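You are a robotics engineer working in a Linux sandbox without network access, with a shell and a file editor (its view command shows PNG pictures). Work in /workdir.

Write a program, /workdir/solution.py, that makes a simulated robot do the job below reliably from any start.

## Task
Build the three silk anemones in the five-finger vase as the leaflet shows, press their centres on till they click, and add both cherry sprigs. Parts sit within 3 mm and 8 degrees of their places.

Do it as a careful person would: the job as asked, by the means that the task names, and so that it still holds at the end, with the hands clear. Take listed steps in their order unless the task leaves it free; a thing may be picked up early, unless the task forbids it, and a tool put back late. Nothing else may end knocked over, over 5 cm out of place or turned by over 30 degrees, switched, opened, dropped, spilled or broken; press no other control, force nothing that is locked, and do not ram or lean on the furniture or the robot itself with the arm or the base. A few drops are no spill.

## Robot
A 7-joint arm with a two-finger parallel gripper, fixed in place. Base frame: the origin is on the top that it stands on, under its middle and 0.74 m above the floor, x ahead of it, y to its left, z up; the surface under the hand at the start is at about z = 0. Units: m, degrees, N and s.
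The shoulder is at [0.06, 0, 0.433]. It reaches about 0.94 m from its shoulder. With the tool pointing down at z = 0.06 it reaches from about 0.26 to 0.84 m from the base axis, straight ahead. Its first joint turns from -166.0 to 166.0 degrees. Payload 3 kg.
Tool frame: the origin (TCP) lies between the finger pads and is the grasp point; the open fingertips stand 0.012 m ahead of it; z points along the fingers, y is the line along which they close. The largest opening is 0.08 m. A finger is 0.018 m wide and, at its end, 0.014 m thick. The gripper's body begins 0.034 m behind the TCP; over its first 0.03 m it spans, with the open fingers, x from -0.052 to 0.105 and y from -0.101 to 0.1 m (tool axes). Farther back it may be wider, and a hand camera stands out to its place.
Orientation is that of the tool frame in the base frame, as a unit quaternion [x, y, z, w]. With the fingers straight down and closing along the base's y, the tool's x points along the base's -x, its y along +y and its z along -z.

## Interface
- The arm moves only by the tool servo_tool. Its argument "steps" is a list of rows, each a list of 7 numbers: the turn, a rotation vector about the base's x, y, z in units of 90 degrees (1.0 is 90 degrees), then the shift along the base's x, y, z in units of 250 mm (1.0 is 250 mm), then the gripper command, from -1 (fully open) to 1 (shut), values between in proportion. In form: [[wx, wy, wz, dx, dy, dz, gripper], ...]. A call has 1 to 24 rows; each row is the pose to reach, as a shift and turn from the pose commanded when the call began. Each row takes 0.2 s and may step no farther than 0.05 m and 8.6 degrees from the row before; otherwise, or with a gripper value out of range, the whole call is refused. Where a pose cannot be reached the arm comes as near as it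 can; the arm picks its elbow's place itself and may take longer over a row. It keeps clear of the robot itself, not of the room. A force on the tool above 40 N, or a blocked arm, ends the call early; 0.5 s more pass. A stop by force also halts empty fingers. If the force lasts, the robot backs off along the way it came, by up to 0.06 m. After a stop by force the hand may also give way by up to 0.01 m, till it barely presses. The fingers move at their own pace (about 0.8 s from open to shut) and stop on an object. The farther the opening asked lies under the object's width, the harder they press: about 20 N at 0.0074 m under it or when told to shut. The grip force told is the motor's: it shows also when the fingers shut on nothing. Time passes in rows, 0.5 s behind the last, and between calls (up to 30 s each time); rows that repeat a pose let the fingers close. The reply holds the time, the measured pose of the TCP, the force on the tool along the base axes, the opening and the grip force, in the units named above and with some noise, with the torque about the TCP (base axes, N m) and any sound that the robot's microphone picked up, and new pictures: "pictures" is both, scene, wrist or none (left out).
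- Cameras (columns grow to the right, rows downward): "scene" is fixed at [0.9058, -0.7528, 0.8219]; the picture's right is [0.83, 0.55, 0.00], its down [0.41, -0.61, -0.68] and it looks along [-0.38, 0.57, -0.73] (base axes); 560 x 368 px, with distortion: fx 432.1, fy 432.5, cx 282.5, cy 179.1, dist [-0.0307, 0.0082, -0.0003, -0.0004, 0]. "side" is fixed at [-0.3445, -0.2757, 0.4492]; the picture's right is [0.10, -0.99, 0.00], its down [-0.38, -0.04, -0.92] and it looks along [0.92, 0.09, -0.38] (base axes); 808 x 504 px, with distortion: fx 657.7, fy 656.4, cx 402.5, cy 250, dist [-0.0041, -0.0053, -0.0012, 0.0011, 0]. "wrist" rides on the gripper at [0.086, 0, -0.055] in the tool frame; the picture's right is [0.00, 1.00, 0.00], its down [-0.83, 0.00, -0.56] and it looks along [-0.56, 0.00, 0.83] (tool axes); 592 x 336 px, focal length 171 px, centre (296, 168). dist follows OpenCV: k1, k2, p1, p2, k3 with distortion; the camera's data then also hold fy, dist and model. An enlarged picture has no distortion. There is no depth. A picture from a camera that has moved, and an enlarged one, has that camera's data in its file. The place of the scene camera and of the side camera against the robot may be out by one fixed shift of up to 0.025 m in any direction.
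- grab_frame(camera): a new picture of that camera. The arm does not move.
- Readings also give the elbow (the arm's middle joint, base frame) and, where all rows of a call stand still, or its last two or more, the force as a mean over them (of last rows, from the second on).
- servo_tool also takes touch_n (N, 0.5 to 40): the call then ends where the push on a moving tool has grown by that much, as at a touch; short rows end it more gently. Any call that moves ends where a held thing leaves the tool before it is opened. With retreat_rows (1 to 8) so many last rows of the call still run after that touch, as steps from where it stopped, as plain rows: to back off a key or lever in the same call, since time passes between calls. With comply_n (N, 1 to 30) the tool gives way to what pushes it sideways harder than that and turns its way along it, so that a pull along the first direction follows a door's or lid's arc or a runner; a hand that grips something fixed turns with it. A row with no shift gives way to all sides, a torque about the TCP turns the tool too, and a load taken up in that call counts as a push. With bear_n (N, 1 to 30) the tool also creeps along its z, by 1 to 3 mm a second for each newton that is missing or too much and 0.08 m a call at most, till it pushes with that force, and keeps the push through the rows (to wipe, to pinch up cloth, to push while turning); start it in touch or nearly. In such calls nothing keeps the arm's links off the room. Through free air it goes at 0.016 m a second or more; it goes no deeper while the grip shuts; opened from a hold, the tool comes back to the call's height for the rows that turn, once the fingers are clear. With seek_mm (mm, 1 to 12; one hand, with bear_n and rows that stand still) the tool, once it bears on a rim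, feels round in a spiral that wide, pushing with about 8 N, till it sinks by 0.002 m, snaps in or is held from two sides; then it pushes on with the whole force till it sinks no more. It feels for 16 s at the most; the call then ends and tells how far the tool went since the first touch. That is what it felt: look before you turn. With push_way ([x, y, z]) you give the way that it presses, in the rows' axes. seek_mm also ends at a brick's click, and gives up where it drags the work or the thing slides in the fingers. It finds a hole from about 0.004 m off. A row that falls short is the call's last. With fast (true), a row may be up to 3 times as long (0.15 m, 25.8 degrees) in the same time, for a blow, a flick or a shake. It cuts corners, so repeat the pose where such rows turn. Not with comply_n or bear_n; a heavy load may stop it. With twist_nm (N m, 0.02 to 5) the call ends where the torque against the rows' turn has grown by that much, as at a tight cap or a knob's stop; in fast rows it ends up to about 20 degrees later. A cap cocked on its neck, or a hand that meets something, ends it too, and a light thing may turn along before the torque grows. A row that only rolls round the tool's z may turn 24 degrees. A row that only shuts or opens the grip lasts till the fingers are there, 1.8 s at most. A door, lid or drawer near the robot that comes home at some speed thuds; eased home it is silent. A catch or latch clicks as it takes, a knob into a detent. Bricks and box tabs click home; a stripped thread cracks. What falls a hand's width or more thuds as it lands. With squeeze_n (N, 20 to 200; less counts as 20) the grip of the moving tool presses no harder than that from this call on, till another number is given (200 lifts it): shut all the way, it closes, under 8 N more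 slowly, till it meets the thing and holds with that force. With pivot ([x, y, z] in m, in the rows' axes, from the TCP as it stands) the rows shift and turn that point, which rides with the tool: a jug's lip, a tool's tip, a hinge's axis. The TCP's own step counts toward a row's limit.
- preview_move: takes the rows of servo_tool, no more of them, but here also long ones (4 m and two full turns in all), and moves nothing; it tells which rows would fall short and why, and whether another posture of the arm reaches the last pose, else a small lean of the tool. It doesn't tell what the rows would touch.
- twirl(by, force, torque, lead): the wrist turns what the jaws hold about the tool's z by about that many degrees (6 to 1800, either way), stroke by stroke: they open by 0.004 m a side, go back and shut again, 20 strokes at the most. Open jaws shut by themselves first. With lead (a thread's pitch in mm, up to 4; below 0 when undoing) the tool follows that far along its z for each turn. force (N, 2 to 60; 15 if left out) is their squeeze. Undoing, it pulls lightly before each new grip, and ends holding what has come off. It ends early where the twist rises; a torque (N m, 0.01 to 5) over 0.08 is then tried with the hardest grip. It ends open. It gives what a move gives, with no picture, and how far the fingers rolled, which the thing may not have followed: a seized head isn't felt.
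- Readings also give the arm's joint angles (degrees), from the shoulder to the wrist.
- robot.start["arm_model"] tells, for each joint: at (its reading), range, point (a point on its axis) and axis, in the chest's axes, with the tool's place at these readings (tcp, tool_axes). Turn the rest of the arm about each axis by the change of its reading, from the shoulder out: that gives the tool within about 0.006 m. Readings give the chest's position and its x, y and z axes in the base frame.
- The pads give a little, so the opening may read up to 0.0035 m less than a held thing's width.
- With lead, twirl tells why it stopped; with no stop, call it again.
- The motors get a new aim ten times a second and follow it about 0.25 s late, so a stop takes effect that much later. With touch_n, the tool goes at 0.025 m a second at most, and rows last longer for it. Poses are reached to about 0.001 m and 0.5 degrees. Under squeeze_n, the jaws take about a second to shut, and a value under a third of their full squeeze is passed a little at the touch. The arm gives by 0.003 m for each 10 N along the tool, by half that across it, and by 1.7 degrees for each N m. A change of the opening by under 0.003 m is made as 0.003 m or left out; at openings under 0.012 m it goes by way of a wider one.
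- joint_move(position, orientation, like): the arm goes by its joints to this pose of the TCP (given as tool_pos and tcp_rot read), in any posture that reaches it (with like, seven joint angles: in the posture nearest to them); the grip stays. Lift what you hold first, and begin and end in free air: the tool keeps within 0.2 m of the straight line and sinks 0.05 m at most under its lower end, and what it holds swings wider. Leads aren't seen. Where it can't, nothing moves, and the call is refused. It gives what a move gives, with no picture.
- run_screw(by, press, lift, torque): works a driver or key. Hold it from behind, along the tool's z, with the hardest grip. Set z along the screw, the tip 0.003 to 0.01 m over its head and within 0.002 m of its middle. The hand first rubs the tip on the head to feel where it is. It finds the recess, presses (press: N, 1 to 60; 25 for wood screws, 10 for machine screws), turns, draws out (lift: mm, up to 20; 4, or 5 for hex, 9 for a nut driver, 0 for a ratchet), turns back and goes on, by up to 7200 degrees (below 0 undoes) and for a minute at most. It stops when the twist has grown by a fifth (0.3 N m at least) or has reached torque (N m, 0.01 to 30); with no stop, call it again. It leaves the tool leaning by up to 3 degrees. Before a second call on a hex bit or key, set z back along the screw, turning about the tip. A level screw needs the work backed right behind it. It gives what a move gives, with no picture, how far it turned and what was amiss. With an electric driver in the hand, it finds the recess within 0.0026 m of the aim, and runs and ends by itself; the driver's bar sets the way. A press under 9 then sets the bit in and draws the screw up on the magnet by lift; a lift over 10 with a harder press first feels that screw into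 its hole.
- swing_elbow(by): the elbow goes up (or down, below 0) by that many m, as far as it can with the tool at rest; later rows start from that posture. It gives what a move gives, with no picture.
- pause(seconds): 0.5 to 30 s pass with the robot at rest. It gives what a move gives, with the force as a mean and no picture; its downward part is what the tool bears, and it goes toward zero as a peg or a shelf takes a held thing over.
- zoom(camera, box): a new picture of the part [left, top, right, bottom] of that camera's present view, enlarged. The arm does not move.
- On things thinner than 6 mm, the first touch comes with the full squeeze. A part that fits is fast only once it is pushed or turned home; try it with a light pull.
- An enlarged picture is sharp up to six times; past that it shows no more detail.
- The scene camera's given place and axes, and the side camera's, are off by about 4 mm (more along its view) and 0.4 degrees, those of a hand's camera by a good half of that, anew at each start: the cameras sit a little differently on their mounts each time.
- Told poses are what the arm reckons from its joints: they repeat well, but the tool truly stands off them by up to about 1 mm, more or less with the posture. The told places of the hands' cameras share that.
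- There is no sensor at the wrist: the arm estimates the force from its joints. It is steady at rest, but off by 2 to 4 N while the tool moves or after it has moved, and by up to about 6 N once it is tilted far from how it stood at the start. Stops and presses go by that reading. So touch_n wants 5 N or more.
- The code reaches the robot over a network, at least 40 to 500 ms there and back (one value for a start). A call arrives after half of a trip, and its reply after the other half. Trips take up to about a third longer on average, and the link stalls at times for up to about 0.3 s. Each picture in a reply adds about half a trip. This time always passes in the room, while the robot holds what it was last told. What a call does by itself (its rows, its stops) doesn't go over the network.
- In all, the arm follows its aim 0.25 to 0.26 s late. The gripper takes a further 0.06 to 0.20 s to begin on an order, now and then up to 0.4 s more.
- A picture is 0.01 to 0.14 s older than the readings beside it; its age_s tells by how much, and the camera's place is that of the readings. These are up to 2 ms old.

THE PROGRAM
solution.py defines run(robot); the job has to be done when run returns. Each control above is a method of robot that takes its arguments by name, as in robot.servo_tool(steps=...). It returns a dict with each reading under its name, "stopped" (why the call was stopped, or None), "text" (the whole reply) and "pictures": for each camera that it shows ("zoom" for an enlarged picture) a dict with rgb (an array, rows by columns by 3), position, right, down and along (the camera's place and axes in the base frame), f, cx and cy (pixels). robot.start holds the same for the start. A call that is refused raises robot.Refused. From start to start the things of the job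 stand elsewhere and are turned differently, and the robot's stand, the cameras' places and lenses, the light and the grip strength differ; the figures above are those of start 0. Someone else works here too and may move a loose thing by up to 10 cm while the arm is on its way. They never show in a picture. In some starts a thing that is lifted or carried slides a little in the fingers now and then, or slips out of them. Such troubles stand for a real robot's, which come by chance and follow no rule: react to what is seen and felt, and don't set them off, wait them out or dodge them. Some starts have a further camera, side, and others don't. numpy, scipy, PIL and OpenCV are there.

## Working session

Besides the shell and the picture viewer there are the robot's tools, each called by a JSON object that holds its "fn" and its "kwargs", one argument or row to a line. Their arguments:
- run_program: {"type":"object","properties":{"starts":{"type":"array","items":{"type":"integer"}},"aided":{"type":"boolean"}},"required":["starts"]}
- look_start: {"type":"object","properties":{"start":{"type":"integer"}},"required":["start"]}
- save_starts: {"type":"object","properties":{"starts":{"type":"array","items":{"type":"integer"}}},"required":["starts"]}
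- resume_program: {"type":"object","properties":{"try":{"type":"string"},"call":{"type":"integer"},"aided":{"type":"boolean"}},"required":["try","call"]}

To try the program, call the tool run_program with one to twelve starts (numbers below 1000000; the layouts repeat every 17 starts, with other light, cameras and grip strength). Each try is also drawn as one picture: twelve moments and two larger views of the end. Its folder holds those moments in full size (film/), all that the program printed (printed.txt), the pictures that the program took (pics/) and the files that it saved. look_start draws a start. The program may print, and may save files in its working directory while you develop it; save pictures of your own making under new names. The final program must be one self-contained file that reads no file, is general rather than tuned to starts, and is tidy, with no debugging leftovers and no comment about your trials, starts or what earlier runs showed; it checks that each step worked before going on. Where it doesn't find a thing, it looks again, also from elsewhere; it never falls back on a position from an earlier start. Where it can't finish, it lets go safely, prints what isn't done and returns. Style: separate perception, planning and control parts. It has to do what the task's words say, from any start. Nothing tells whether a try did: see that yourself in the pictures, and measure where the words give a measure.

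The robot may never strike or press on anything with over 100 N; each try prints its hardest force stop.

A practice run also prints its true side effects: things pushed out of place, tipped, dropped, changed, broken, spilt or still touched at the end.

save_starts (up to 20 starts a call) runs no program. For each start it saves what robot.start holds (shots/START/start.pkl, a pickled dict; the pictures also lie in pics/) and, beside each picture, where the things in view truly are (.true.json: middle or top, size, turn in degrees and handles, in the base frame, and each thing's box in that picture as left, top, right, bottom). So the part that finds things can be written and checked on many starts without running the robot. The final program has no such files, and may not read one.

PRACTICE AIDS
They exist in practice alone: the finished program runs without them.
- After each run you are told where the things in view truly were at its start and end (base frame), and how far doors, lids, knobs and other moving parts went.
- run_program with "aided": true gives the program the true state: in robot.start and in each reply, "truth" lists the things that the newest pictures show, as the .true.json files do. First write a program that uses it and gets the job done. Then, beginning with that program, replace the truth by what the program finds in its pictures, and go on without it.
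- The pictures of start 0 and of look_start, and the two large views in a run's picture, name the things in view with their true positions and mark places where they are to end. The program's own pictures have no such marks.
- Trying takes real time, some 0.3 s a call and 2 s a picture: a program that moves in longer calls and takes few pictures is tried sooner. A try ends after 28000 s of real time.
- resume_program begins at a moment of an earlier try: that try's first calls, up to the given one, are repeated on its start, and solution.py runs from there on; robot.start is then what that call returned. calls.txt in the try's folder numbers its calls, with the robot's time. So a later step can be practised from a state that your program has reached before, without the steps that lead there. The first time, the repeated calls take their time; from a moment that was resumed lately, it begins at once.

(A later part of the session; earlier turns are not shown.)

{"fn": "run_program", "kwargs": {
  "starts": [233,234,235,236,237,238,239,240,241,242,243,244],
  "aided": true
}}

```text
start 233: the program ran to its end; ended at 984 s after 662 calls; force stops 0; side effects: none; picture: runs/090_start233/film.png
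truly, at the start (base frame, m): five-finger vase middle [0.394, -0.004, 0.04], turned -79.0 degrees; short flower stem middle [0.066, -0.169, 0.065], turned -6.0 degrees; calyx middle [0.233, -0.265, 0.005], turned 31.0 degrees; large petal ring middle [0.76, -0.308, 0.009], turned -168.0 degrees; small petal ring middle [0.532, -0.364, 0.008], turned -27.0 degrees; long flower stem middle [0.197, -0.183, 0.083], turned -6.0 degrees; calyx middle [0.3, -0.049, 0.005], turned 120.0 degrees; large petal ring middle [0.605, -0.223, 0.009], turned -90.0 degrees; small petal ring middle [0.859, -0.165, 0.008], turned 72.0 degrees; short flower stem middle [0.11, -0.174, 0.065], turned -6.0 degrees; calyx middle [0.428, -0.216, 0.005], turned 77.0 degrees; large petal ring middle [0.702, -0.197, 0.009], turned 120.0 degrees; small petal ring middle [0.607, -0.298, 0.008], turned -11.0 degrees; cherry blossom sprig middle [0.241, -0.187, 0.063], turned -6.0 degrees; cherry blossom sprig middle [0.153, -0.178, 0.063], turned -6.0 degrees; flower centre middle [0.343, -0.338, 0.01], turned -145.0 degrees
truly, at the end (base frame, m): five-finger vase middle [0.394, -0.004, 0.04], turned -79.0 degrees; short flower stem middle [0.411, -0.095, 0.106], turned 101.0 degrees; calyx middle [0.413, -0.106, 0.142], turned 39.0 degrees; large petal ring middle [0.414, -0.11, 0.155], turned -177.0 degrees; small petal ring middle [0.414, -0.111, 0.158], turned -30.0 degrees; long flower stem middle [0.394, -0.004, 0.126], turned 43.0 degrees; calyx middle [0.394, -0.004, 0.182], turned 99.0 degrees; large petal ring middle [0.394, -0.004, 0.196], turned -45.0 degrees; small petal ring middle [0.394, -0.004, 0.199], turned -88.0 degrees; short flower stem middle [0.376, 0.087, 0.106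], turned 11.0 degrees; calyx middle [0.374, 0.099, 0.142], turned 103.0 degrees; large petal ring middle [0.373, 0.102, 0.155], turned -167.0 degrees; small petal ring middle [0.373, 0.103, 0.158], turned 71.0 degrees; cherry blossom sprig middle [0.402, -0.049, 0.105], turned -17.0 degrees; cherry blossom sprig middle [0.385, 0.041, 0.105], turned 134.0 degrees; flower centre middle [0.415, -0.113, 0.165], turned -126.0 degrees
Done: three anemones and two sprigs stand in the vase.

start 234: the program ran to its end; ended at 930 s after 691 calls; force stops 0; side effects: none; picture: runs/090_start234/film.png
truly, at the start (base frame, m): five-finger vase middle [0.36, -0.176, 0.04], turned 97.0 degrees; short flower stem middle [0.042, -0.283, 0.065], turned 14.0 degrees; calyx middle [0.361, -0.374, 0.005], turned -121.0 degrees; large petal ring middle [0.667, -0.127, 0.009], turned 27.0 degrees; small petal ring middle [0.502, -0.379, 0.008], turned 118.0 degrees; long flower stem middle [0.17, -0.252, 0.083], turned 14.0 degrees; calyx middle [0.174, -0.364, 0.005], turned 1.0 degrees; large petal ring middle [0.663, -0.351, 0.009], turned 67.0 degrees; small petal ring middle [0.863, -0.17, 0.008], turned -2.0 degrees; short flower stem middle [0.084, -0.273, 0.065], turned 14.0 degrees; calyx middle [0.11, -0.426, 0.005], turned -16.0 degrees; large petal ring middle [0.554, -0.275, 0.009], turned 66.0 degrees; small petal ring middle [0.77, -0.321, 0.008], turned -69.0 degrees; cherry blossom sprig middle [0.213, -0.241, 0.063], turned 14.0 degrees; cherry blossom sprig middle [0.127, -0.262, 0.063], turned 14.0 degrees; flower centre middle [0.192, -0.076, 0.01], turned 106.0 degrees
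truly, at the end (base frame, m): five-finger vase middle [0.36, -0.176, 0.04], turned 97.0 degrees; short flower stem middle [0.371, -0.268, 0.106], turned 97.0 degrees; calyx middle [0.36, -0.177, 0.182], turned -79.0 degrees; large petal ring middle [0.373, -0.284, 0.155], turned -14.0 degrees; small petal ring middle [0.373, -0.285, 0.158], turned 131.0 degrees; long flower stem middle [0.36, -0.176, 0.126], turned 13.0 degrees; calyx middle [0.373, -0.28, 0.142], turned 7.0 degrees; large petal ring middle [0.36, -0.176, 0.196], turned 48.0 degrees; small petal ring middle [0.36, -0.176, 0.199], turned -165.0 degrees; short flower stem middle [0.349, -0.084, 0.106], turned 128.0 degrees; calyx middle [0.347, -0.073, 0.142], turned 51.0 degrees; large petal ring middle [0.347, -0.069, 0.155], turned 106.0 degrees; small petal ring middle [0.347, -0.068, 0.158], turned 124.0 degrees; cherry blossom sprig middle [0.365, -0.222, 0.105], turned 11.0 degrees; cherry blossom sprig middle [0.354, -0.13, 0.105], turned 1.0 degrees; flower centre middle [0.346, -0.066, 0.165], turned 36.0 degrees
Done: three anemones and two sprigs stand in the vase.

start 235: the program ran to its end; ended at 914 s after 646 calls; force stops 0; side effects: none; picture: runs/090_start235/film.png
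truly, at the start (base frame, m): five-finger vase middle [0.393, -0.195, 0.04], turned -180.0 degrees; short flower stem middle [0.064, -0.153, 0.065], turned -6.0 degrees; calyx middle [-0.019, -0.188, 0.005], turned 17.0 degrees; large petal ring middle [0.403, -0.397, 0.009], turned -15.0 degrees; small petal ring middle [0.716, -0.273, 0.008], turned -37.0 degrees; long flower stem middle [0.195, -0.167, 0.083], turned -6.0 degrees; calyx middle [0.394, -0.096, 0.005], turned 112.0 degrees; large petal ring middle [0.831, -0.208, 0.009], turned 25.0 degrees; small petal ring middle [0.556, -0.246, 0.008], turned -12.0 degrees; short flower stem middle [0.108, -0.157, 0.065], turned -6.0 degrees; calyx middle [0.271, -0.408, 0.005], turned 153.0 degrees; large petal ring middle [0.559, -0.361, 0.009], turned 108.0 degrees; small petal ring middle [0.748, -0.403, 0.008], turned -32.0 degrees; cherry blossom sprig middle [0.239, -0.171, 0.063], turned -6.0 degrees; cherry blossom sprig middle [0.152, -0.162, 0.063], turned -6.0 degrees; flower centre middle [0.188, -0.034, 0.01], turned 127.0 degrees
truly, at the end (base frame, m): five-finger vase middle [0.393, -0.195, 0.04], turned -180.0 degrees; short flower stem middle [0.301, -0.195, 0.106], turned 82.0 degrees; calyx middle [0.394, -0.195, 0.182], turned 96.0 degrees; large petal ring middle [0.286, -0.195, 0.156], turned 16.0 degrees; small petal ring middle [0.285, -0.196, 0.158], turned 3.0 degrees; long flower stem middle [0.393, -0.195, 0.126], turned 4.0 degrees; calyx middle [0.497, -0.195, 0.142], turned 113.0 degrees; large petal ring middle [0.393, -0.196, 0.196], turned 116.0 degrees; small petal ring middle [0.393, -0.195, 0.199], turned -62.0 degrees; short flower stem middle [0.486, -0.195,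 0.106], turned -8.0 degrees; calyx middle [0.289, -0.195, 0.142], turned 165.0 degrees; large petal ring middle [0.501, -0.195, 0.155], turned 96.0 degrees; small petal ring middle [0.501, -0.194, 0.158], turned 1.0 degrees; cherry blossom sprig middle [0.44, -0.195, 0.105], turned 150.0 degrees; cherry blossom sprig middle [0.347, -0.195, 0.105], turned -30.0 degrees; flower centre middle [0.393, -0.195, 0.206], turned 27.0 degrees
Done: three anemones and two sprigs stand in the vase.

start 236: the program ran to its end; ended at 830 s after 665 calls; force stops 0; side effects: none; picture: runs/090_start236/film.png
truly, at the start (base frame, m): five-finger vase middle [0.518, -0.197, 0.04], turned 92.0 degrees; short flower stem middle [0.202, -0.087, 0.065], turned -2.0 degrees; calyx middle [0.204, -0.268, 0.005], turned -54.0 degrees; large petal ring middle [0.804, -0.042, 0.009], turned 76.0 degrees; small petal ring middle [0.784, -0.195, 0.008], turned -163.0 degrees; long flower stem middle [0.334, -0.091, 0.083], turned -2.0 degrees; calyx middle [0.17, -0.323, 0.005], turned 99.0 degrees; large petal ring middle [0.701, -0.308, 0.009], turned -153.0 degrees; small petal ring middle [0.613, -0.296, 0.008], turned 94.0 degrees; short flower stem middle [0.246, -0.088, 0.065], turned -2.0 degrees; calyx middle [0.449, -0.021, 0.005], turned -33.0 degrees; large petal ring middle [0.64, -0.103, 0.009], turned -134.0 degrees; small petal ring middle [0.83, -0.128, 0.008], turned 2.0 degrees; cherry blossom sprig middle [0.378, -0.092, 0.063], turned -2.0 degrees; cherry blossom sprig middle [0.29, -0.089, 0.063], turned -2.0 degrees; flower centre middle [0.343, -0.23, 0.01], turned 26.0 degrees
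truly, at the end (base frame, m): five-finger vase middle [0.518, -0.197, 0.04], turned 92.0 degrees; short flower stem middle [0.514, -0.105, 0.106], turned -13.0 degrees; calyx middle [0.518, -0.198, 0.182], turned -41.0 degrees; large petal ring middle [0.522, -0.304, 0.156], turned 35.0 degrees; small petal ring middle [0.522, -0.305, 0.158], turned 159.0 degrees; long flower stem middle [0.518, -0.197, 0.126], turned -34.0 degrees; calyx middle [0.514, -0.094, 0.142], turned -157.0 degrees; large petal ring middle [0.517, -0.197, 0.196], turned -145.0 degrees; small petal ring middle [0.518, -0.197, 0.199], turned 103.0 degrees; short flower stem middle [0.521, -0.29, 0.106], turned -11.0 degrees; calyx middle [0.522, -0.301, 0.142], turned -89.0 degrees; large petal ring middle [0.513, -0.09, 0.156], turned -164.0 degrees; small petal ring middle [0.513, -0.089, 0.158], turned 49.0 degrees; cherry blossom sprig middle [0.519, -0.244, 0.105], turned -88.0 degrees; cherry blossom sprig middle [0.516, -0.151, 0.105], turned 95.0 degrees; flower centre middle [0.522, -0.307, 0.165], turned 13.0 degrees
Done: three anemones and two sprigs stand in the vase.

start 237: the program ran to its end; ended at 924 s after 645 calls; force stops 0; side effects: none; picture: runs/090_start237/film.png
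truly, at the start (base frame, m): five-finger vase middle [0.485, 0.23, 0.04], turned -128.0 degrees; short flower stem middle [0.178, 0.106, 0.065], turned 41.0 degrees; calyx middle [0.291, 0.369, 0.005], turned 99.0 degrees; large petal ring middle [0.753, 0.411, 0.009], turned 48.0 degrees; small petal ring middle [0.685, 0.273, 0.008], turned -66.0 degrees; long flower stem middle [0.278, 0.193, 0.083], turned 41.0 degrees; calyx middle [0.314, 0.052, 0.005], turned -118.0 degrees; large petal ring middle [0.365, 0.296, 0.009], turned 8.0 degrees; small petal ring middle [0.612, 0.16, 0.008], turned 47.0 degrees; short flower stem middle [0.211, 0.135, 0.065], turned 41.0 degrees; calyx middle [0.308, -0.072, 0.005], turned 52.0 degrees; large petal ring middle [0.613, 0.505, 0.009], turned 91.0 degrees; small petal ring middle [0.58, 0.382, 0.008], turned -7.0 degrees; cherry blossom sprig middle [0.311, 0.222, 0.063], turned 41.0 degrees; cherry blossom sprig middle [0.244, 0.164, 0.063], turned 41.0 degrees; flower centre middle [0.475, 0.099, 0.01], turned -149.0 degrees
truly, at the end (base frame, m): five-finger vase middle [0.485, 0.23, 0.04], turned -128.0 degrees; short flower stem middle [0.543, 0.303, 0.106], turned 21.0 degrees; calyx middle [0.421, 0.148, 0.142], turned 113.0 degrees; large petal ring middle [0.418, 0.145, 0.155], turned -75.0 degrees; small petal ring middle [0.419, 0.144, 0.158], turned -19.0 degrees; long flower stem middle [0.485, 0.23, 0.126], turned 0.0 degrees; calyx middle [0.55, 0.312, 0.142], turned -107.0 degrees; large petal ring middle [0.485, 0.23, 0.196], turned 9.0 degrees; small petal ring middle [0.486, 0.23, 0.199], turned 56.0 degrees; short flower stem middle [0.428, 0.157, 0.106], turned 25.0 degrees; calyx middle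 [0.485, 0.23, 0.182], turned 90.0 degrees; large petal ring middle [0.552, 0.315, 0.155], turned 93.0 degrees; small petal ring middle [0.553, 0.315, 0.158], turned -78.0 degrees; cherry blossom sprig middle [0.457, 0.194, 0.105], turned 44.0 degrees; cherry blossom sprig middle [0.514, 0.266, 0.105], turned 20.0 degrees; flower centre middle [0.485, 0.23, 0.206], turned -98.0 degrees
Done: three anemones and two sprigs stand in the vase.

start 238: the program ran to its end; ended at 940 s after 723 calls; force stops 0; side effects: none; picture: runs/090_start238/film.png
truly, at the start (base frame, m): five-finger vase middle [0.414, -0.091, 0.04], turned 113.0 degrees; short flower stem middle [0.116, -0.239, 0.065], turned -5.0 degrees; calyx middle [0.28, -0.115, 0.005], turned -140.0 degrees; large petal ring middle [0.663, -0.184, 0.009], turned -86.0 degrees; small petal ring middle [0.807, -0.299, 0.008], turned -158.0 degrees; long flower stem middle [0.247, -0.25, 0.083], turned -5.0 degrees; calyx middle [0.473, -0.255, 0.005], turned -57.0 degrees; large petal ring middle [0.787, -0.162, 0.009], turned 142.0 degrees; small petal ring middle [0.585, -0.229, 0.008], turned 93.0 degrees; short flower stem middle [0.16, -0.243, 0.065], turned -5.0 degrees; calyx middle [0.35, -0.257, 0.005], turned 139.0 degrees; large petal ring middle [0.692, -0.359, 0.009], turned 139.0 degrees; small petal ring middle [0.496, -0.336, 0.008], turned 37.0 degrees; cherry blossom sprig middle [0.291, -0.254, 0.063], turned -5.0 degrees; cherry blossom sprig middle [0.203, -0.247, 0.063], turned -5.0 degrees; flower centre middle [0.53, -0.238, 0.01], turned 74.0 degrees
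truly, at the end (base frame, m): five-finger vase middle [0.414, -0.091, 0.04], turned 113.0 degrees; short flower stem middle [0.378, -0.005, 0.106], turned 52.0 degrees; calyx middle [0.454, -0.186, 0.142], turned -120.0 degrees; large petal ring middle [0.455, -0.19, 0.155], turned -105.0 degrees; small petal ring middle [0.456, -0.191, 0.158], turned 61.0 degrees; long flower stem middle [0.414, -0.09, 0.126], turned 22.0 degrees; calyx middle [0.374, 0.006, 0.142], turned -54.0 degrees; large petal ring middle [0.414, -0.091, 0.196], turned 164.0 degrees; small petal ring middle [0.414, -0.09, 0.199], turned 67.0 degrees; short flower stem middle [0.45, -0.176, 0.106], turned -12.0 degrees; calyx middle [0.414, -0.09, 0.182], turned 124.0 degrees; large petal ring middle [0.372, 0.009, 0.155], turned 162.0 degrees; small petal ring middle [0.372, 0.01, 0.158], turned 85.0 degrees; cherry blossom sprig middle [0.432, -0.133, 0.105], turned -156.0 degrees; cherry blossom sprig middle [0.396, -0.048, 0.105], turned 144.0 degrees; flower centre middle [0.371, 0.011, 0.165], turned 72.0 degrees
Done: three anemones and two sprigs stand in the vase.

start 239: the program ran to its end; ended at 870 s after 676 calls; force stops 0; side effects: none; picture: runs/090_start239/film.png
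truly, at the start (base frame, m): five-finger vase middle [0.527, -0.178, 0.04], turned 122.0 degrees; short flower stem middle [0.84, -0.119, 0.065], turned 180.0 degrees; calyx middle [0.826, -0.023, 0.005], turned 94.0 degrees; large petal ring middle [0.206, -0.119, 0.009], turned 138.0 degrees; small petal ring middle [0.374, 0.047, 0.008], turned 127.0 degrees; long flower stem middle [0.708, -0.119, 0.083], turned 180.0 degrees; calyx middle [0.82, -0.178, 0.005], turned 41.0 degrees; large petal ring middle [0.197, 0.006, 0.009], turned -102.0 degrees; small petal ring middle [0.552, 0.063, 0.008], turned -147.0 degrees; short flower stem middle [0.796, -0.119, 0.065], turned 180.0 degrees; calyx middle [0.562, -0.024, 0.005], turned -31.0 degrees; large petal ring middle [0.327, -0.071, 0.009], turned -178.0 degrees; small petal ring middle [0.291, 0.007, 0.008], turned -23.0 degrees; cherry blossom sprig middle [0.664, -0.119, 0.063], turned 180.0 degrees; cherry blossom sprig middle [0.752, -0.119, 0.063], turned 180.0 degrees; flower centre middle [0.783, 0.046, 0.01], turned -27.0 degrees
truly, at the end (base frame, m): five-finger vase middle [0.527, -0.178, 0.04], turned 122.0 degrees; short flower stem middle [0.478, -0.1, 0.106], turned -131.0 degrees; calyx middle [0.472, -0.09, 0.142], turned 104.0 degrees; large petal ring middle [0.584, -0.27, 0.155], turned -125.0 degrees; small petal ring middle [0.584, -0.271, 0.158], turned 93.0 degrees; long flower stem middle [0.527, -0.178, 0.126], turned 143.0 degrees; calyx middle [0.528, -0.178, 0.182], turned 82.0 degrees; large petal ring middle [0.527, -0.178, 0.196], turned -163.0 degrees; small petal ring middle [0.527, -0.178, 0.199], turned -173.0 degrees; short flower stem middle [0.576, -0.257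, 0.106], turned 123.0 degrees; calyx middle [0.582, -0.267, 0.142], turned -53.0 degrees; large petal ring middle [0.47, -0.087, 0.156], turned 122.0 degrees; small petal ring middle [0.47, -0.086, 0.158], turned -105.0 degrees; cherry blossom sprig middle [0.552, -0.217, 0.105], turned -90.0 degrees; cherry blossom sprig middle [0.503, -0.139, 0.105], turned -89.0 degrees; flower centre middle [0.469, -0.085, 0.165], turned -47.0 degrees
Done: three anemones and two sprigs stand in the vase.

start 240: the program ran to its end; ended at 985 s after 677 calls; force stops 1, the hardest at 40 N; side effects: none; picture: runs/090_start240/film.png
truly, at the start (base frame, m): five-finger vase middle [0.394, -0.279, 0.04], turned -91.0 degrees; short flower stem middle [0.103, -0.203, 0.065], turned -3.0 degrees; calyx middle [0.229, -0.283, 0.005], turned 49.0 degrees; large petal ring middle [0.532, -0.12, 0.009], turned -122.0 degrees; small petal ring middle [0.597, -0.25, 0.008], turned 172.0 degrees; long flower stem middle [0.235, -0.21, 0.083], turned -3.0 degrees; calyx middle [0.13, -0.344, 0.005], turned -156.0 degrees; large petal ring middle [0.726, -0.169, 0.009], turned -130.0 degrees; small petal ring middle [0.732, -0.269, 0.008], turned -138.0 degrees; short flower stem middle [0.147, -0.205, 0.065], turned -3.0 degrees; calyx middle [0.185, -0.002, 0.005], turned 78.0 degrees; large petal ring middle [0.407, -0.093, 0.009], turned 93.0 degrees; small petal ring middle [0.515, -0.341, 0.008], turned 140.0 degrees; cherry blossom sprig middle [0.279, -0.212, 0.063], turned -3.0 degrees; cherry blossom sprig middle [0.191, -0.208, 0.063], turned -3.0 degrees; flower centre middle [0.49, -0.239, 0.01], turned -149.0 degrees
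truly, at the end (base frame, m): five-finger vase middle [0.394, -0.279, 0.04], turned -91.0 degrees; short flower stem middle [0.396, -0.186, 0.106], turned 35.0 degrees; calyx middle [0.394, -0.279, 0.182], turned 48.0 degrees; large petal ring middle [0.392, -0.386, 0.156], turned -172.0 degrees; small petal ring middle [0.392, -0.387, 0.158], turned 145.0 degrees; long flower stem middle [0.394, -0.279, 0.126], turned -12.0 degrees; calyx middle [0.396, -0.175, 0.142], turned -166.0 degrees; large petal ring middle [0.394, -0.279, 0.196], turned -160.0 degrees; small petal ring middle [0.394, -0.279, 0.199], turned 151.0 degrees; short flower stem middle [0.392, -0.371, 0.106], turned -12.0 degrees; large petal ring middle [0.396, -0.171, 0.155], turned -59.0 degrees; small petal ring middle [0.396, -0.171, 0.159], turned 111.0 degrees; cherry blossom sprig middle [0.393, -0.325, 0.105], turned -37.0 degrees; cherry blossom sprig middle [0.395, -0.233, 0.105], turned 124.0 degrees; flower centre middle [0.394, -0.279, 0.206], turned -159.0 degrees; flower centre middle [0.392, -0.388, 0.165], turned 174.0 degrees
Done: three anemones and two sprigs stand in the vase.

start 241: the program ran to its end; ended at 746 s after 615 calls; force stops 0; side effects: none; picture: runs/090_start241/film.png
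truly, at the start (base frame, m): five-finger vase middle [0.451, -0.011, 0.04], turned 95.0 degrees; short flower stem middle [0.177, -0.204, 0.065], turned 20.0 degrees; calyx middle [0.298, -0.323, 0.005], turned -109.0 degrees; large petal ring middle [0.776, -0.167, 0.009], turned -113.0 degrees; small petal ring middle [0.55, -0.08, 0.008], turned 34.0 degrees; long flower stem middle [0.301, -0.159, 0.083], turned 20.0 degrees; calyx middle [0.349, -0.073, 0.005], turned 171.0 degrees; large petal ring middle [0.551, -0.211, 0.009], turned -157.0 degrees; small petal ring middle [0.424, -0.167, 0.008], turned 7.0 degrees; short flower stem middle [0.218, -0.189, 0.065], turned 20.0 degrees; calyx middle [0.207, -0.267, 0.005], turned -12.0 degrees; large petal ring middle [0.387, -0.312, 0.009], turned -149.0 degrees; small petal ring middle [0.637, -0.308, 0.008], turned -49.0 degrees; cherry blossom sprig middle [0.342, -0.144, 0.063], turned 20.0 degrees; cherry blossom sprig middle [0.259, -0.174, 0.063], turned 20.0 degrees; flower centre middle [0.326, 0.001, 0.01], turned -124.0 degrees
truly, at the end (base frame, m): five-finger vase middle [0.451, -0.011, 0.04], turned 95.0 degrees; short flower stem middle [0.442, 0.081, 0.106], turned 49.0 degrees; calyx middle [0.461, -0.114, 0.142], turned -100.0 degrees; large petal ring middle [0.461, -0.118, 0.155], turned -126.0 degrees; small petal ring middle [0.461, -0.119, 0.158], turned 11.0 degrees; long flower stem middle [0.451, -0.011, 0.126], turned 60.0 degrees; calyx middle [0.452, -0.01, 0.182], turned 140.0 degrees; large petal ring middle [0.451, -0.011, 0.196], turned -177.0 degrees; small petal ring middle [0.451, -0.011, 0.199], turned 68.0 degrees; short flower stem middle [0.46, -0.103, 0.106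], turned 5.0 degrees; calyx middle [0.441, 0.092, 0.142], turned 88.0 degrees; large petal ring middle [0.441, 0.096, 0.156], turned -57.0 degrees; small petal ring middle [0.441, 0.097, 0.158], turned 22.0 degrees; cherry blossom sprig middle [0.455, -0.057, 0.105], turned -85.0 degrees; cherry blossom sprig middle [0.447, 0.036, 0.105], turned 126.0 degrees; flower centre middle [0.451, -0.011, 0.206], turned -152.0 degrees
Done: three anemones and two sprigs stand in the vase.

start 242: the program ran to its end; ended at 1052 s after 649 calls; force stops 0; side effects: none; picture: runs/090_start242/film.png
truly, at the start (base frame, m): five-finger vase middle [0.524, 0.069, 0.04], turned -89.0 degrees; short flower stem middle [0.234, 0.014, 0.065], turned 0.0 degrees; calyx middle [0.334, 0.136, 0.005], turned -132.0 degrees; large petal ring middle [0.53, -0.134, 0.009], turned 62.0 degrees; small petal ring middle [0.797, 0.07, 0.008], turned -19.0 degrees; long flower stem middle [0.366, 0.014, 0.083], turned 0.0 degrees; calyx middle [0.401, -0.047, 0.005], turned 44.0 degrees; large petal ring middle [0.741, -0.072, 0.009], turned -73.0 degrees; small petal ring middle [0.635, -0.186, 0.008], turned -16.0 degrees; short flower stem middle [0.278, 0.014, 0.065], turned 0.0 degrees; calyx middle [0.242, -0.127, 0.005], turned 87.0 degrees; large petal ring middle [0.884, -0.168, 0.009], turned -155.0 degrees; small petal ring middle [0.866, 0.02, 0.008], turned -88.0 degrees; cherry blossom sprig middle [0.41, 0.014, 0.063], turned 0.0 degrees; cherry blossom sprig middle [0.322, 0.014, 0.063], turned 0.0 degrees; flower centre middle [0.391, -0.098, 0.01], turned 17.0 degrees
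truly, at the end (base frame, m): five-finger vase middle [0.524, 0.069, 0.04], turned -89.0 degrees; short flower stem middle [0.522, 0.162, 0.106], turned -35.0 degrees; large petal ring middle [0.526, -0.038, 0.155], turned 40.0 degrees; small petal ring middle [0.525, -0.039, 0.158], turned -59.0 degrees; long flower stem middle [0.524, 0.069, 0.126], turned -9.0 degrees; calyx middle [0.524, 0.069, 0.182], turned -2.0 degrees; large petal ring middle [0.524, 0.069, 0.196], turned -63.0 degrees; small petal ring middle [0.524, 0.069, 0.199], turned -13.0 degrees; short flower stem middle [0.525, -0.023, 0.106], turned 7.0 degrees; calyx middle [0.521, 0.173, 0.142], turned 121.0 degrees; large petal ring middle [0.522, 0.177, 0.155], turned -92.0 degrees; small petal ring middle [0.522, 0.178, 0.158], turned -34.0 degrees; cherry blossom sprig middle [0.524, 0.024, 0.106], turned -77.0 degrees; cherry blossom sprig middle [0.523, 0.116, 0.105], turned 62.0 degrees; flower centre middle [0.525, -0.04, 0.165], turned -4.0 degrees; flower centre middle [0.522, 0.179, 0.165], turned 168.0 degrees
Done: three anemones and two sprigs stand in the vase.

start 243: the program ran to its end; ended at 1087 s after 704 calls; force stops 0; side effects: none; picture: runs/090_start243/film.png
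truly, at the start (base frame, m): five-finger vase middle [0.572, 0.391, 0.04], turned -49.0 degrees; short flower stem middle [0.181, 0.083, 0.065], turned 30.0 degrees; calyx middle [0.318, 0.044, 0.005], turned 102.0 degrees; large petal ring middle [0.689, 0.421, 0.009], turned -98.0 degrees; small petal ring middle [0.686, 0.248, 0.008], turned -158.0 degrees; long flower stem middle [0.296, 0.148, 0.083], turned 30.0 degrees; calyx middle [0.44, 0.047, 0.005], turned -94.0 degrees; large petal ring middle [0.579, 0.541, 0.009], turned -59.0 degrees; small petal ring middle [0.338, 0.278, 0.008], turned 43.0 degrees; short flower stem middle [0.22, 0.104, 0.065], turned 30.0 degrees; calyx middle [0.299, 0.334, 0.005], turned -136.0 degrees; large petal ring middle [0.61, 0.2, 0.009], turned 40.0 degrees; small petal ring middle [0.782, 0.344, 0.008], turned 53.0 degrees; cherry blossom sprig middle [0.334, 0.169, 0.063], turned 30.0 degrees; cherry blossom sprig middle [0.258, 0.126, 0.063], turned 30.0 degrees; flower centre middle [0.327, -0.09, 0.01], turned -104.0 degrees
truly, at the end (base frame, m): five-finger vase middle [0.572, 0.391, 0.04], turned -49.0 degrees; short flower stem middle [0.511, 0.46, 0.106], turned 14.0 degrees; calyx middle [0.572, 0.391, 0.182], turned 151.0 degrees; large petal ring middle [0.643, 0.31, 0.156], turned -117.0 degrees; small petal ring middle [0.643, 0.309, 0.158], turned -119.0 degrees; long flower stem middle [0.572, 0.391, 0.126], turned 37.0 degrees; calyx middle [0.503, 0.469, 0.142], turned -46.0 degrees; large petal ring middle [0.572, 0.392, 0.196], turned -137.0 degrees; small petal ring middle [0.572, 0.391, 0.199], turned 21.0 degrees; short flower stem middle [0.633, 0.321, 0.106], turned 91.0 degrees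; calyx middle [0.64, 0.313, 0.142], turned -174.0 degrees; large petal ring middle [0.501, 0.472, 0.155], turned 77.0 degrees; small petal ring middle [0.5, 0.472, 0.158], turned 143.0 degrees; cherry blossom sprig middle [0.603, 0.356, 0.105], turned 9.0 degrees; cherry blossom sprig middle [0.541, 0.426, 0.105], turned 101.0 degrees; flower centre middle [0.572, 0.391, 0.206], turned -45.0 degrees
Done: three anemones and two sprigs stand in the vase.

start 244: the program ran to its end; ended at 1248 s after 805 calls; force stops 0; side effects: none; picture: runs/090_start244/film.png
truly, at the start (base frame, m): five-finger vase middle [0.36, -0.308, 0.04], turned -93.0 degrees; short flower stem middle [-0.067, -0.206, 0.065], turned 7.0 degrees; calyx middle [0.306, -0.057, 0.005], turned -26.0 degrees; large petal ring middle [0.62, -0.384, 0.009], turned 157.0 degrees; small petal ring middle [0.702, -0.188, 0.008], turned 69.0 degrees; long flower stem middle [0.064, -0.189, 0.083], turned 7.0 degrees; calyx middle [-0.16, -0.267, 0.005], turned -148.0 degrees; large petal ring middle [0.557, -0.27, 0.009], turned -47.0 degrees; small petal ring middle [0.202, -0.333, 0.008], turned -43.0 degrees; short flower stem middle [-0.023, -0.2, 0.065], turned 7.0 degrees; calyx middle [0.129, -0.357, 0.005], turned 97.0 degrees; large petal ring middle [0.196, -0.216, 0.009], turned -28.0 degrees; small petal ring middle [0.759, -0.309, 0.008], turned -6.0 degrees; cherry blossom sprig middle [0.108, -0.183, 0.063], turned 7.0 degrees; cherry blossom sprig middle [0.021, -0.194, 0.063], turned 7.0 degrees; flower centre middle [0.186, -0.085, 0.01], turned 162.0 degrees
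truly, at the end (base frame, m): five-finger vase middle [0.36, -0.308, 0.04], turned -93.0 degrees; short flower stem middle [0.355, -0.4, 0.106], turned 104.0 degrees; calyx middle [0.36, -0.308, 0.182], turned -35.0 degrees; large petal ring middle [0.354, -0.415, 0.156], turned 118.0 degrees; small petal ring middle [0.354, -0.416, 0.158], turned 21.0 degrees; long flower stem middle [0.36, -0.308, 0.126], turned 60.0 degrees; calyx middle [0.366, -0.205, 0.142], turned -105.0 degrees; large petal ring middle [0.36, -0.308, 0.196], turned -88.0 degrees; small petal ring middle [0.36, -0.309, 0.199], turned -80.0 degrees; short flower stem middle [0.365, -0.216, 0.106], turned 96.0 degrees; calyx middle [0.354, -0.412, 0.142], turned 118.0 degrees; large petal ring middle [0.366, -0.201, 0.156], turned -69.0 degrees; small petal ring middle [0.366, -0.2, 0.158], turned 79.0 degrees; cherry blossom sprig middle [0.363, -0.262, 0.105], turned 117.0 degrees; cherry blossom sprig middle [0.358, -0.355, 0.105], turned 57.0 degrees; flower centre middle [0.36, -0.308, 0.206], turned 113.0 degrees
Done: three anemones and two sprigs stand in the vase.
```

```bash
cd /workdir; python3 dev/rep.py 90 | cut -c1-600; grep -n "passed its limit" runs/090_start240/log.txt | cut -c1-300
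```

```text
090_start233  
  4 short stem green: [118] slid 6.9 w 4.4 held [74.43 0.71 79.64] [-0.68 -0. -0.73];
  1 sprig pink: [617] sees_home false; [618] release Missing the sprig isn't where it should be;
090_start234  
  2 long stem green: [34] set_down centre; [53] find dark centre [ 0.49 -0.17 0.01]; [61] FALLEN centre (array([ 489.54, -170.78, 10.15]), array([0., 0., 1.]));
  low: freely[16, 17]0.42 freely[16]0.40 freely[16, 17]0.16 freely[16]0.18 freely[17]0.19 freely[16, 17]0.15 freely[16]0.22 freely[17]0.12 freely[16, 17]0.20 freely[16]0.13 freely[17]0.27 freely[16, 17]0.15 freely[16]0.14 freely[17]0.29 freely[16, 17]0.20 freely[16]0.17 freely[17]0.32 freely[16, 17]0.23 freely[16]0.19 freely[17]0.30 freely[16, 17]0.19 freely[16]0.29 freely[17]0.24 freely[16, 17]0.23 freely[16]0.24 freely[17]0.19 freely[16, 17]0.19 freely[16]0.26 freely[17]0.14 freely[16, 17]0.13 freely[16]0.26 freely[17]0.17 freely[16, 17]0.17 freely[16]0.19 freely[17]0.14 freely[16, 17]0.16 f
090_start235  
  low: <genexpr><pin[99]0.35 <genexpr><pin[99]0.36 still_held[115]0.34 at[124]0.00 at[124]0.00 at[124]0.00 at[124]0.00 at[124]0.00 at[124]0.00 at[124]0.00 at[124]0.00 at[124]0.00 at[124]0.00 at[127]0.00 at[127]0.00 at[127]0.00 at[127]0.00 at[127]0.00 at[127]0.00 at[127]0.00 at[127]0.00 at[127]0.00 at[127]0.00
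090_start236  
  0 short stem green: [83] slid 5.5 w 4.6 held [58.32 0.52 92.8 ] [-0.54 -0. -0.84];
  4 short stem green: [117] slid 6.6 w 4.9 held [73.4 0.49 79.8 ] [-0.68 -0. -0.74];
  4 centre dark: [504] pick Missing the centre isn't where it should be; [504] find dark centre [ 0.37 -0.19 0.01]; [513] FALLEN centre (array([ 319.95, -267.12, 10.15]), array([0., 0., 1.]));
  low: <genexpr><pin[101]0.43 <genexpr><pin[101]0.43 at[106]0.01 freely[109, 110]0.38 freely[109, 110]0.25 freely[109]0.19 freely[110]0.26 freely[109, 110]0.22 freely[109]0.12 freely[110]0.26 freely[109, 110]0.24 freely[109]0.23 freely[110]0.34 freely[109, 110]0.15 freely[109]0.15 freely[110]0.39 freely[109, 110]0.23 freely[109]0.23 freely[110]0.31 freely[109, 110]0.20 freely[109]0.25 freely[110]0.25 freely[109, 110]0.23 freely[109]0.32 freely[110]0.16 freely[109, 110]0.17 freely[109]0.28 freely[110]0.18 freely[109, 110]0.14 freely[109]0.16 freely[110]0.17 freely[109, 110]0.17 freely[109]0.11 
090_start237  
  low: <genexpr><pin[64]0.35 <genexpr><pin[85]0.40 <genexpr><pin[85]0.41
090_start238  
  0 short stem green: [81] slid 4.5 w 4.6 held [ 39.29 0.04 101.51] [-0.37 0. -0.93];
  2 large ring white: [346] sees_home false; [347] release Missing the white large ring isn't where it should be; [351] PERCHED large ring None;
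  0 small ring red: [359] pick Missing the red small ring isn't where it should be; [359] find red small ring [ 0.81 -0.3 0.01]; [368] FALLEN small ring (array([ 861.62, -263.69, 8. ]), array([0., 0., 1.])); [377] elbow swung 0.09 0.045 [ -24. 95. 10. 37. -32. 9. -159.] [ -24. 79. 3. 60. -36. 1. -148.]; [394] measure_entry false;
  2 small ring white: [477] slid 4.2 w 43.2 held [-2.83 -1.22 19.22] [ 0.16 0.07 -0.98]; [477] bring Trouble no way to put the white small ring in place; [477] set_down white small ring; [492] find white small ring [ 0.63 -0.17 0.01]; [500] FALLEN small ring (array([ 629.29, -171.29, 8. ]), array([0., 0., 1.]));
  low: sits_home<sees_home[75]0.18 freely[76, 77]0.14 freely[76]0.11 freely[77]0.13 freely[76, 77]0.21 freely[76]0.28 freely[77]0.17 freely[76, 77]0.15 freely[76]0.17 freely[77]0.20 freely[76, 77]0.06 freely[76]0.16 freely[77]0.11 freely[76, 77]0.09 freely[76]0.43 freely[77]0.03 freely[76, 77]0.10 freely[76]0.21 freely[77]0.04 freely[76, 77]0.15 freely[76]0.20 freely[77]0.21 freely[76, 77]0.11 freely[76]0.07 freely[77]0.15 at[78]0.01 at[79]0.03 at[80]0.03 <genexpr><pin[88]0.28 <genexpr><pin[88]0.29
090_start239  
  4 short stem green: [108] slid 4.0 w 4.9 held [ 21.51 -0.56 106.27] [-0.2 0. -0.98];
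  2 large ring white: [310] set_down white large ring; [346] find white large ring [ 0.51 -0.35 0.01]; [358] FALLEN large ring (array([ 509.91, -349.18, 9. ]), array([0., 0., 1.]));
  low: at[70]0.00
090_start240  
  2 long stem green: [38] set_down calyx; [55] find green calyx [ 0.65 -0.08 0.01]; [63] FALLEN calyx (array([646.16, -78.35, 5. ]), array([0., 0., 1.]));
  0 centre dark: [493] ~ stopped in row 1: the force on the tool passed its limit at 40 N (the readings are from ;
090_start241  
  0 short stem green: [75] slid 5.3 w 4.7 held [57.68 0.37 92.75] [-0.54 -0. -0.84];
  4 short stem green: [110] slid 5.5 w 5.1 held [57.46 -0.28 92.18] [-0.54 0. -0.84];
  4 centre dark: [504] posture off [ 56. 1. -37. 154. -28. 32. 4.] [-36. -0. 36. 0. -1. -0. 0.];
  low: <genexpr><pin[80]0.41 <genexpr><pin[80]0.42
090_start242  
  0 calyx green: [138] pick Missing the calyx isn't where it should be; [138] find green calyx [0.34 0.14 0.01]; [146] FALLEN calyx (array([392.06, 148.67, 5. ]), array([0., 0., 1.]));
  4 large ring blue: [289] elbow swung 0.085 0.045 [ -11. 93. -0. 42. 7. 6. -188.] [ -12. 78. 2. 64. 7. -2. -189.];
  low: at[33]0.00 at[34]0.00 at[35]0.00
090_start243  
  2 long stem green: [38] set_down red large ring; [54] find red large ring [0.48 0.27 0.01]; [62] FALLEN large ring (array([478.69, 271.03, 9. ]), array([0., 0., 1.]));
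  0 short stem green: [108] elbow swung 0.095 0.045 [ -3. 14. 28. 169. -18. 29. 14.] [ -6. -1. 39. 172. 4. 39. -0.];
  4 short stem green: [168] slid 9.3 w 4.6 held [86.44 0.52 63.83] [-0.81 -0. -0.59];
  low: still_held[52]0.42
090_start244  
  2 small ring white: [453] slid 17.7 w 42.2 held [-4.31 4.42 14.26] [ 0.13 -0.31 -0.94]; [453] bring Trouble no way to put the white small ring in place; [453] set_down white small ring; [469] find white small ring [ 0.54 -0.23 0.01]; [477] FALLEN small ring (array([ 541.93, -231.23, 8. ]), array([0., 0., 1.])); [499] slid 12.3 w 41.6 held [-2.45 -3.01 17.59] [ 0.03 0.21 -0.98]; [499] bring Trouble no way to put the white small ring in place; [499] set_down white small ring; [514] find white small ring [ 0.54 -0.23 0.01]; [522] FALLEN small ring (array([ 543.06, -230.46, 8. ]), array([0., 0.,
  1 sprig pink: [737] elbow swung 0.089 0.045 [-68. 13. -27. 168. 15. 31. -11.] [-66. -2. -36. 171. -3. 41. 1.];
  3 sprig pink: [785] slid 6.5 w 17.2 held [77.16 -1.79 84.45] [-0.67 0.01 -0.74]; [797] sees_home false; [798] release Missing the sprig isn't where it should be;
  low: still_held[45]0.43
155:[493]    ~ stopped in row 1: the force on the tool passed its limit at 40 N (the readings are from after the stop); the commanded pose is now the measured one F [ 0.  -1.4 -1. ]
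```

```bash
cd /workdir; awk -v a=478 -v b=512 -F'[][]' '$2>=a && $2<=b' runs/090_start240/log.txt | cut -c1-260; awk '$1>=484 && $1<=497' runs/090_start240/calls.txt | tr '\n' ';'; echo; awk '$1>=484 && $1<=497' runs/090_start240/joints.txt; echo; for s in 233:610:625 244:790:805 238:340:356; do IFS=: read n a b <<<$s; echo == $n; awk -v a=$a -v b=$b -F'[][]' '$2>=a && $2<=b' runs/090_start$n/log.txt | grep -v fit_freely | cut -c1-200; done
```

```text
[478]   fit fit_part<still_held [100] sup 0.83 vis 0.85 [-0.38 -0.43 -0.14] [0.29 0.16 0.  ]
[482]   fit sits_home<sees_home [101] sup 0.76 vis 0.60 [ 0.12 -0.13 -0.13] [ 0.44 -0.1   0.  ]
[482] do_step 0 centre dark cpu 76
[482] pick centre [  61.82 -368.93    0.  ] pitch -0 cost 0.10 q [-90.  31.   0. 154.   0.  -5. 100.]
[485]   fit fit_part<fit_at [102] sup 0.76 vis 1.15 [ 3.01 -0.54  0.04] [0. 0. 0.]
[488]   fit fit_part<fit_at [103] sup 0.71 vis 1.10 [ 0.08 -0.26  0.12] [0. 0. 0.]
[493]    ~ stopped in row 1: the force on the tool passed its limit at 40 N (the readings are from after the stop); the commanded pose is now the measured one F [ 0.  -1.4 -1. ]
[494] pick -> w 15.4 held [-0.5   0.02 21.74] [ 0.  0. -1.]
[508]   fit fit_part<fit_held [104] sup 0.75 vis 0.65 [ 0.31 -0.19 -0.36] [-0.52 -0.68  0.  ]
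[508] measure_held -> 0.8 w 15.4 held [-0.44  0.03 21.37] [ 0.01 -0.01 -1.  ]
[509]   fit <genexpr><fit_pin [105] sup 0.64 vis 1.28 [-0.37  0.5  -0.04] [0.24 0.51 0.  ]
[509]   fit <genexpr><fit_pin [105] sup 0.64 vis 1.28 [-0.37  0.5  -0.04] [0.24 0.51 0.  ]
484 722.7 s joint_move;485 722.9 s zoom;486 724.6 s servo_tool;487 726.6 s servo_tool;488 726.9 s zoom;489 728.3 s servo_tool;490 729.4 s servo_tool;491 730.6 s servo_tool;492 731.8 s servo_tool;493 733.0 s servo_tool;494 734.9 s servo_tool;495 737.1 s joint_move;496 738.2 s joint_move;497 739.2 s joint_move;
484 True -3.9 -2.3 -36.2 149.9 -2.2 31.9 101.9 -89.7 30.6 0.1 154.3 0.3 -4.9 100.0 -89.6 30.6 0.6 154.4 3.3 -5.0 97.9 -0.2 -1.6 -1.2 0.0332
495 True -88.9 30.6 0.8 154.3 4.8 -4.9 97.2 -84.3 27.1 1.7 155.3 6.8 -1.2 97.0 -84.5 27.0 1.7 155.3 5.6 -1.0 98.0 -0.1 -1.8 -2.5 0.0154
496 True -84.5 27.0 1.7 155.3 5.6 -1.0 98.0 -79.6 23.6 2.6 156.4 8.9 2.5 96.7 -78.5 23.6 2.2 156.5 10.8 2.1 95.6 0.2 -2.0 -1.7 0.0154
497 True -78.5 23.6 2.2 156.5 10.8 2.1 95.6 -75.0 20.1 3.6 157.4 10.9 6.1 96.5 -74.5 20.1 3.3 157.3 10.9 6.4 96.7 -0.7 -0.1 -1.5 0.0154

== 233
[617] !! sees_home false
[618] !! release Missing the sprig isn't where it should be
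[624] do_step 3 sprig pink cpu 108
[624] pick sprig [ 153.7 -175.6    6. ] pitch -30 cost 0.60 q [-48.  -1. -14. 171.  -2.  40.   0.]
== 244
[797] !! sees_home false
[798] !! release Missing the sprig isn't where it should be
== 238
[340]   fit fit_part<still_held [73] sup 0.77 vis 1.00 [-0.67  0.16 -0.3 ] [-0.24 -0.2   0.  ]
[342]   fit fit_part<still_held [74] sup 0.69 vis 1.00 [-0.59  0.19 -0.2 ] [-0.16 -0.25  0.  ]
[346]   fit sits_home<sees_home [75] sup 0.18 vis 0.51 [0.08 0.06 0.08] [ 0.11 -0.05  0.  ]
[346] !! sees_home false
[347] !! release Missing the white large ring isn't where it should be
[351] !! PERCHED large ring None
[351]   fit sits_home<look_in_vase [76, 77] sup 0.74 vis 0.67 [ 0.85 -0.4  -1.02] [-0.45 -0.45  0.  ] [0.66 0.81]
[351] do_step 0 small ring red cpu 59
[351] pick red small ring [ 806.06 -297.63    0.  ] pitch 10 cost 0.94 q [-20.  76.  -3.  53.   5.  41.  -4.]
[355]   fit fit_part<fit_at [78] sup 0.01 vis 0.99 [9.17 6.15 0.01] [0. 0. 0.]
```

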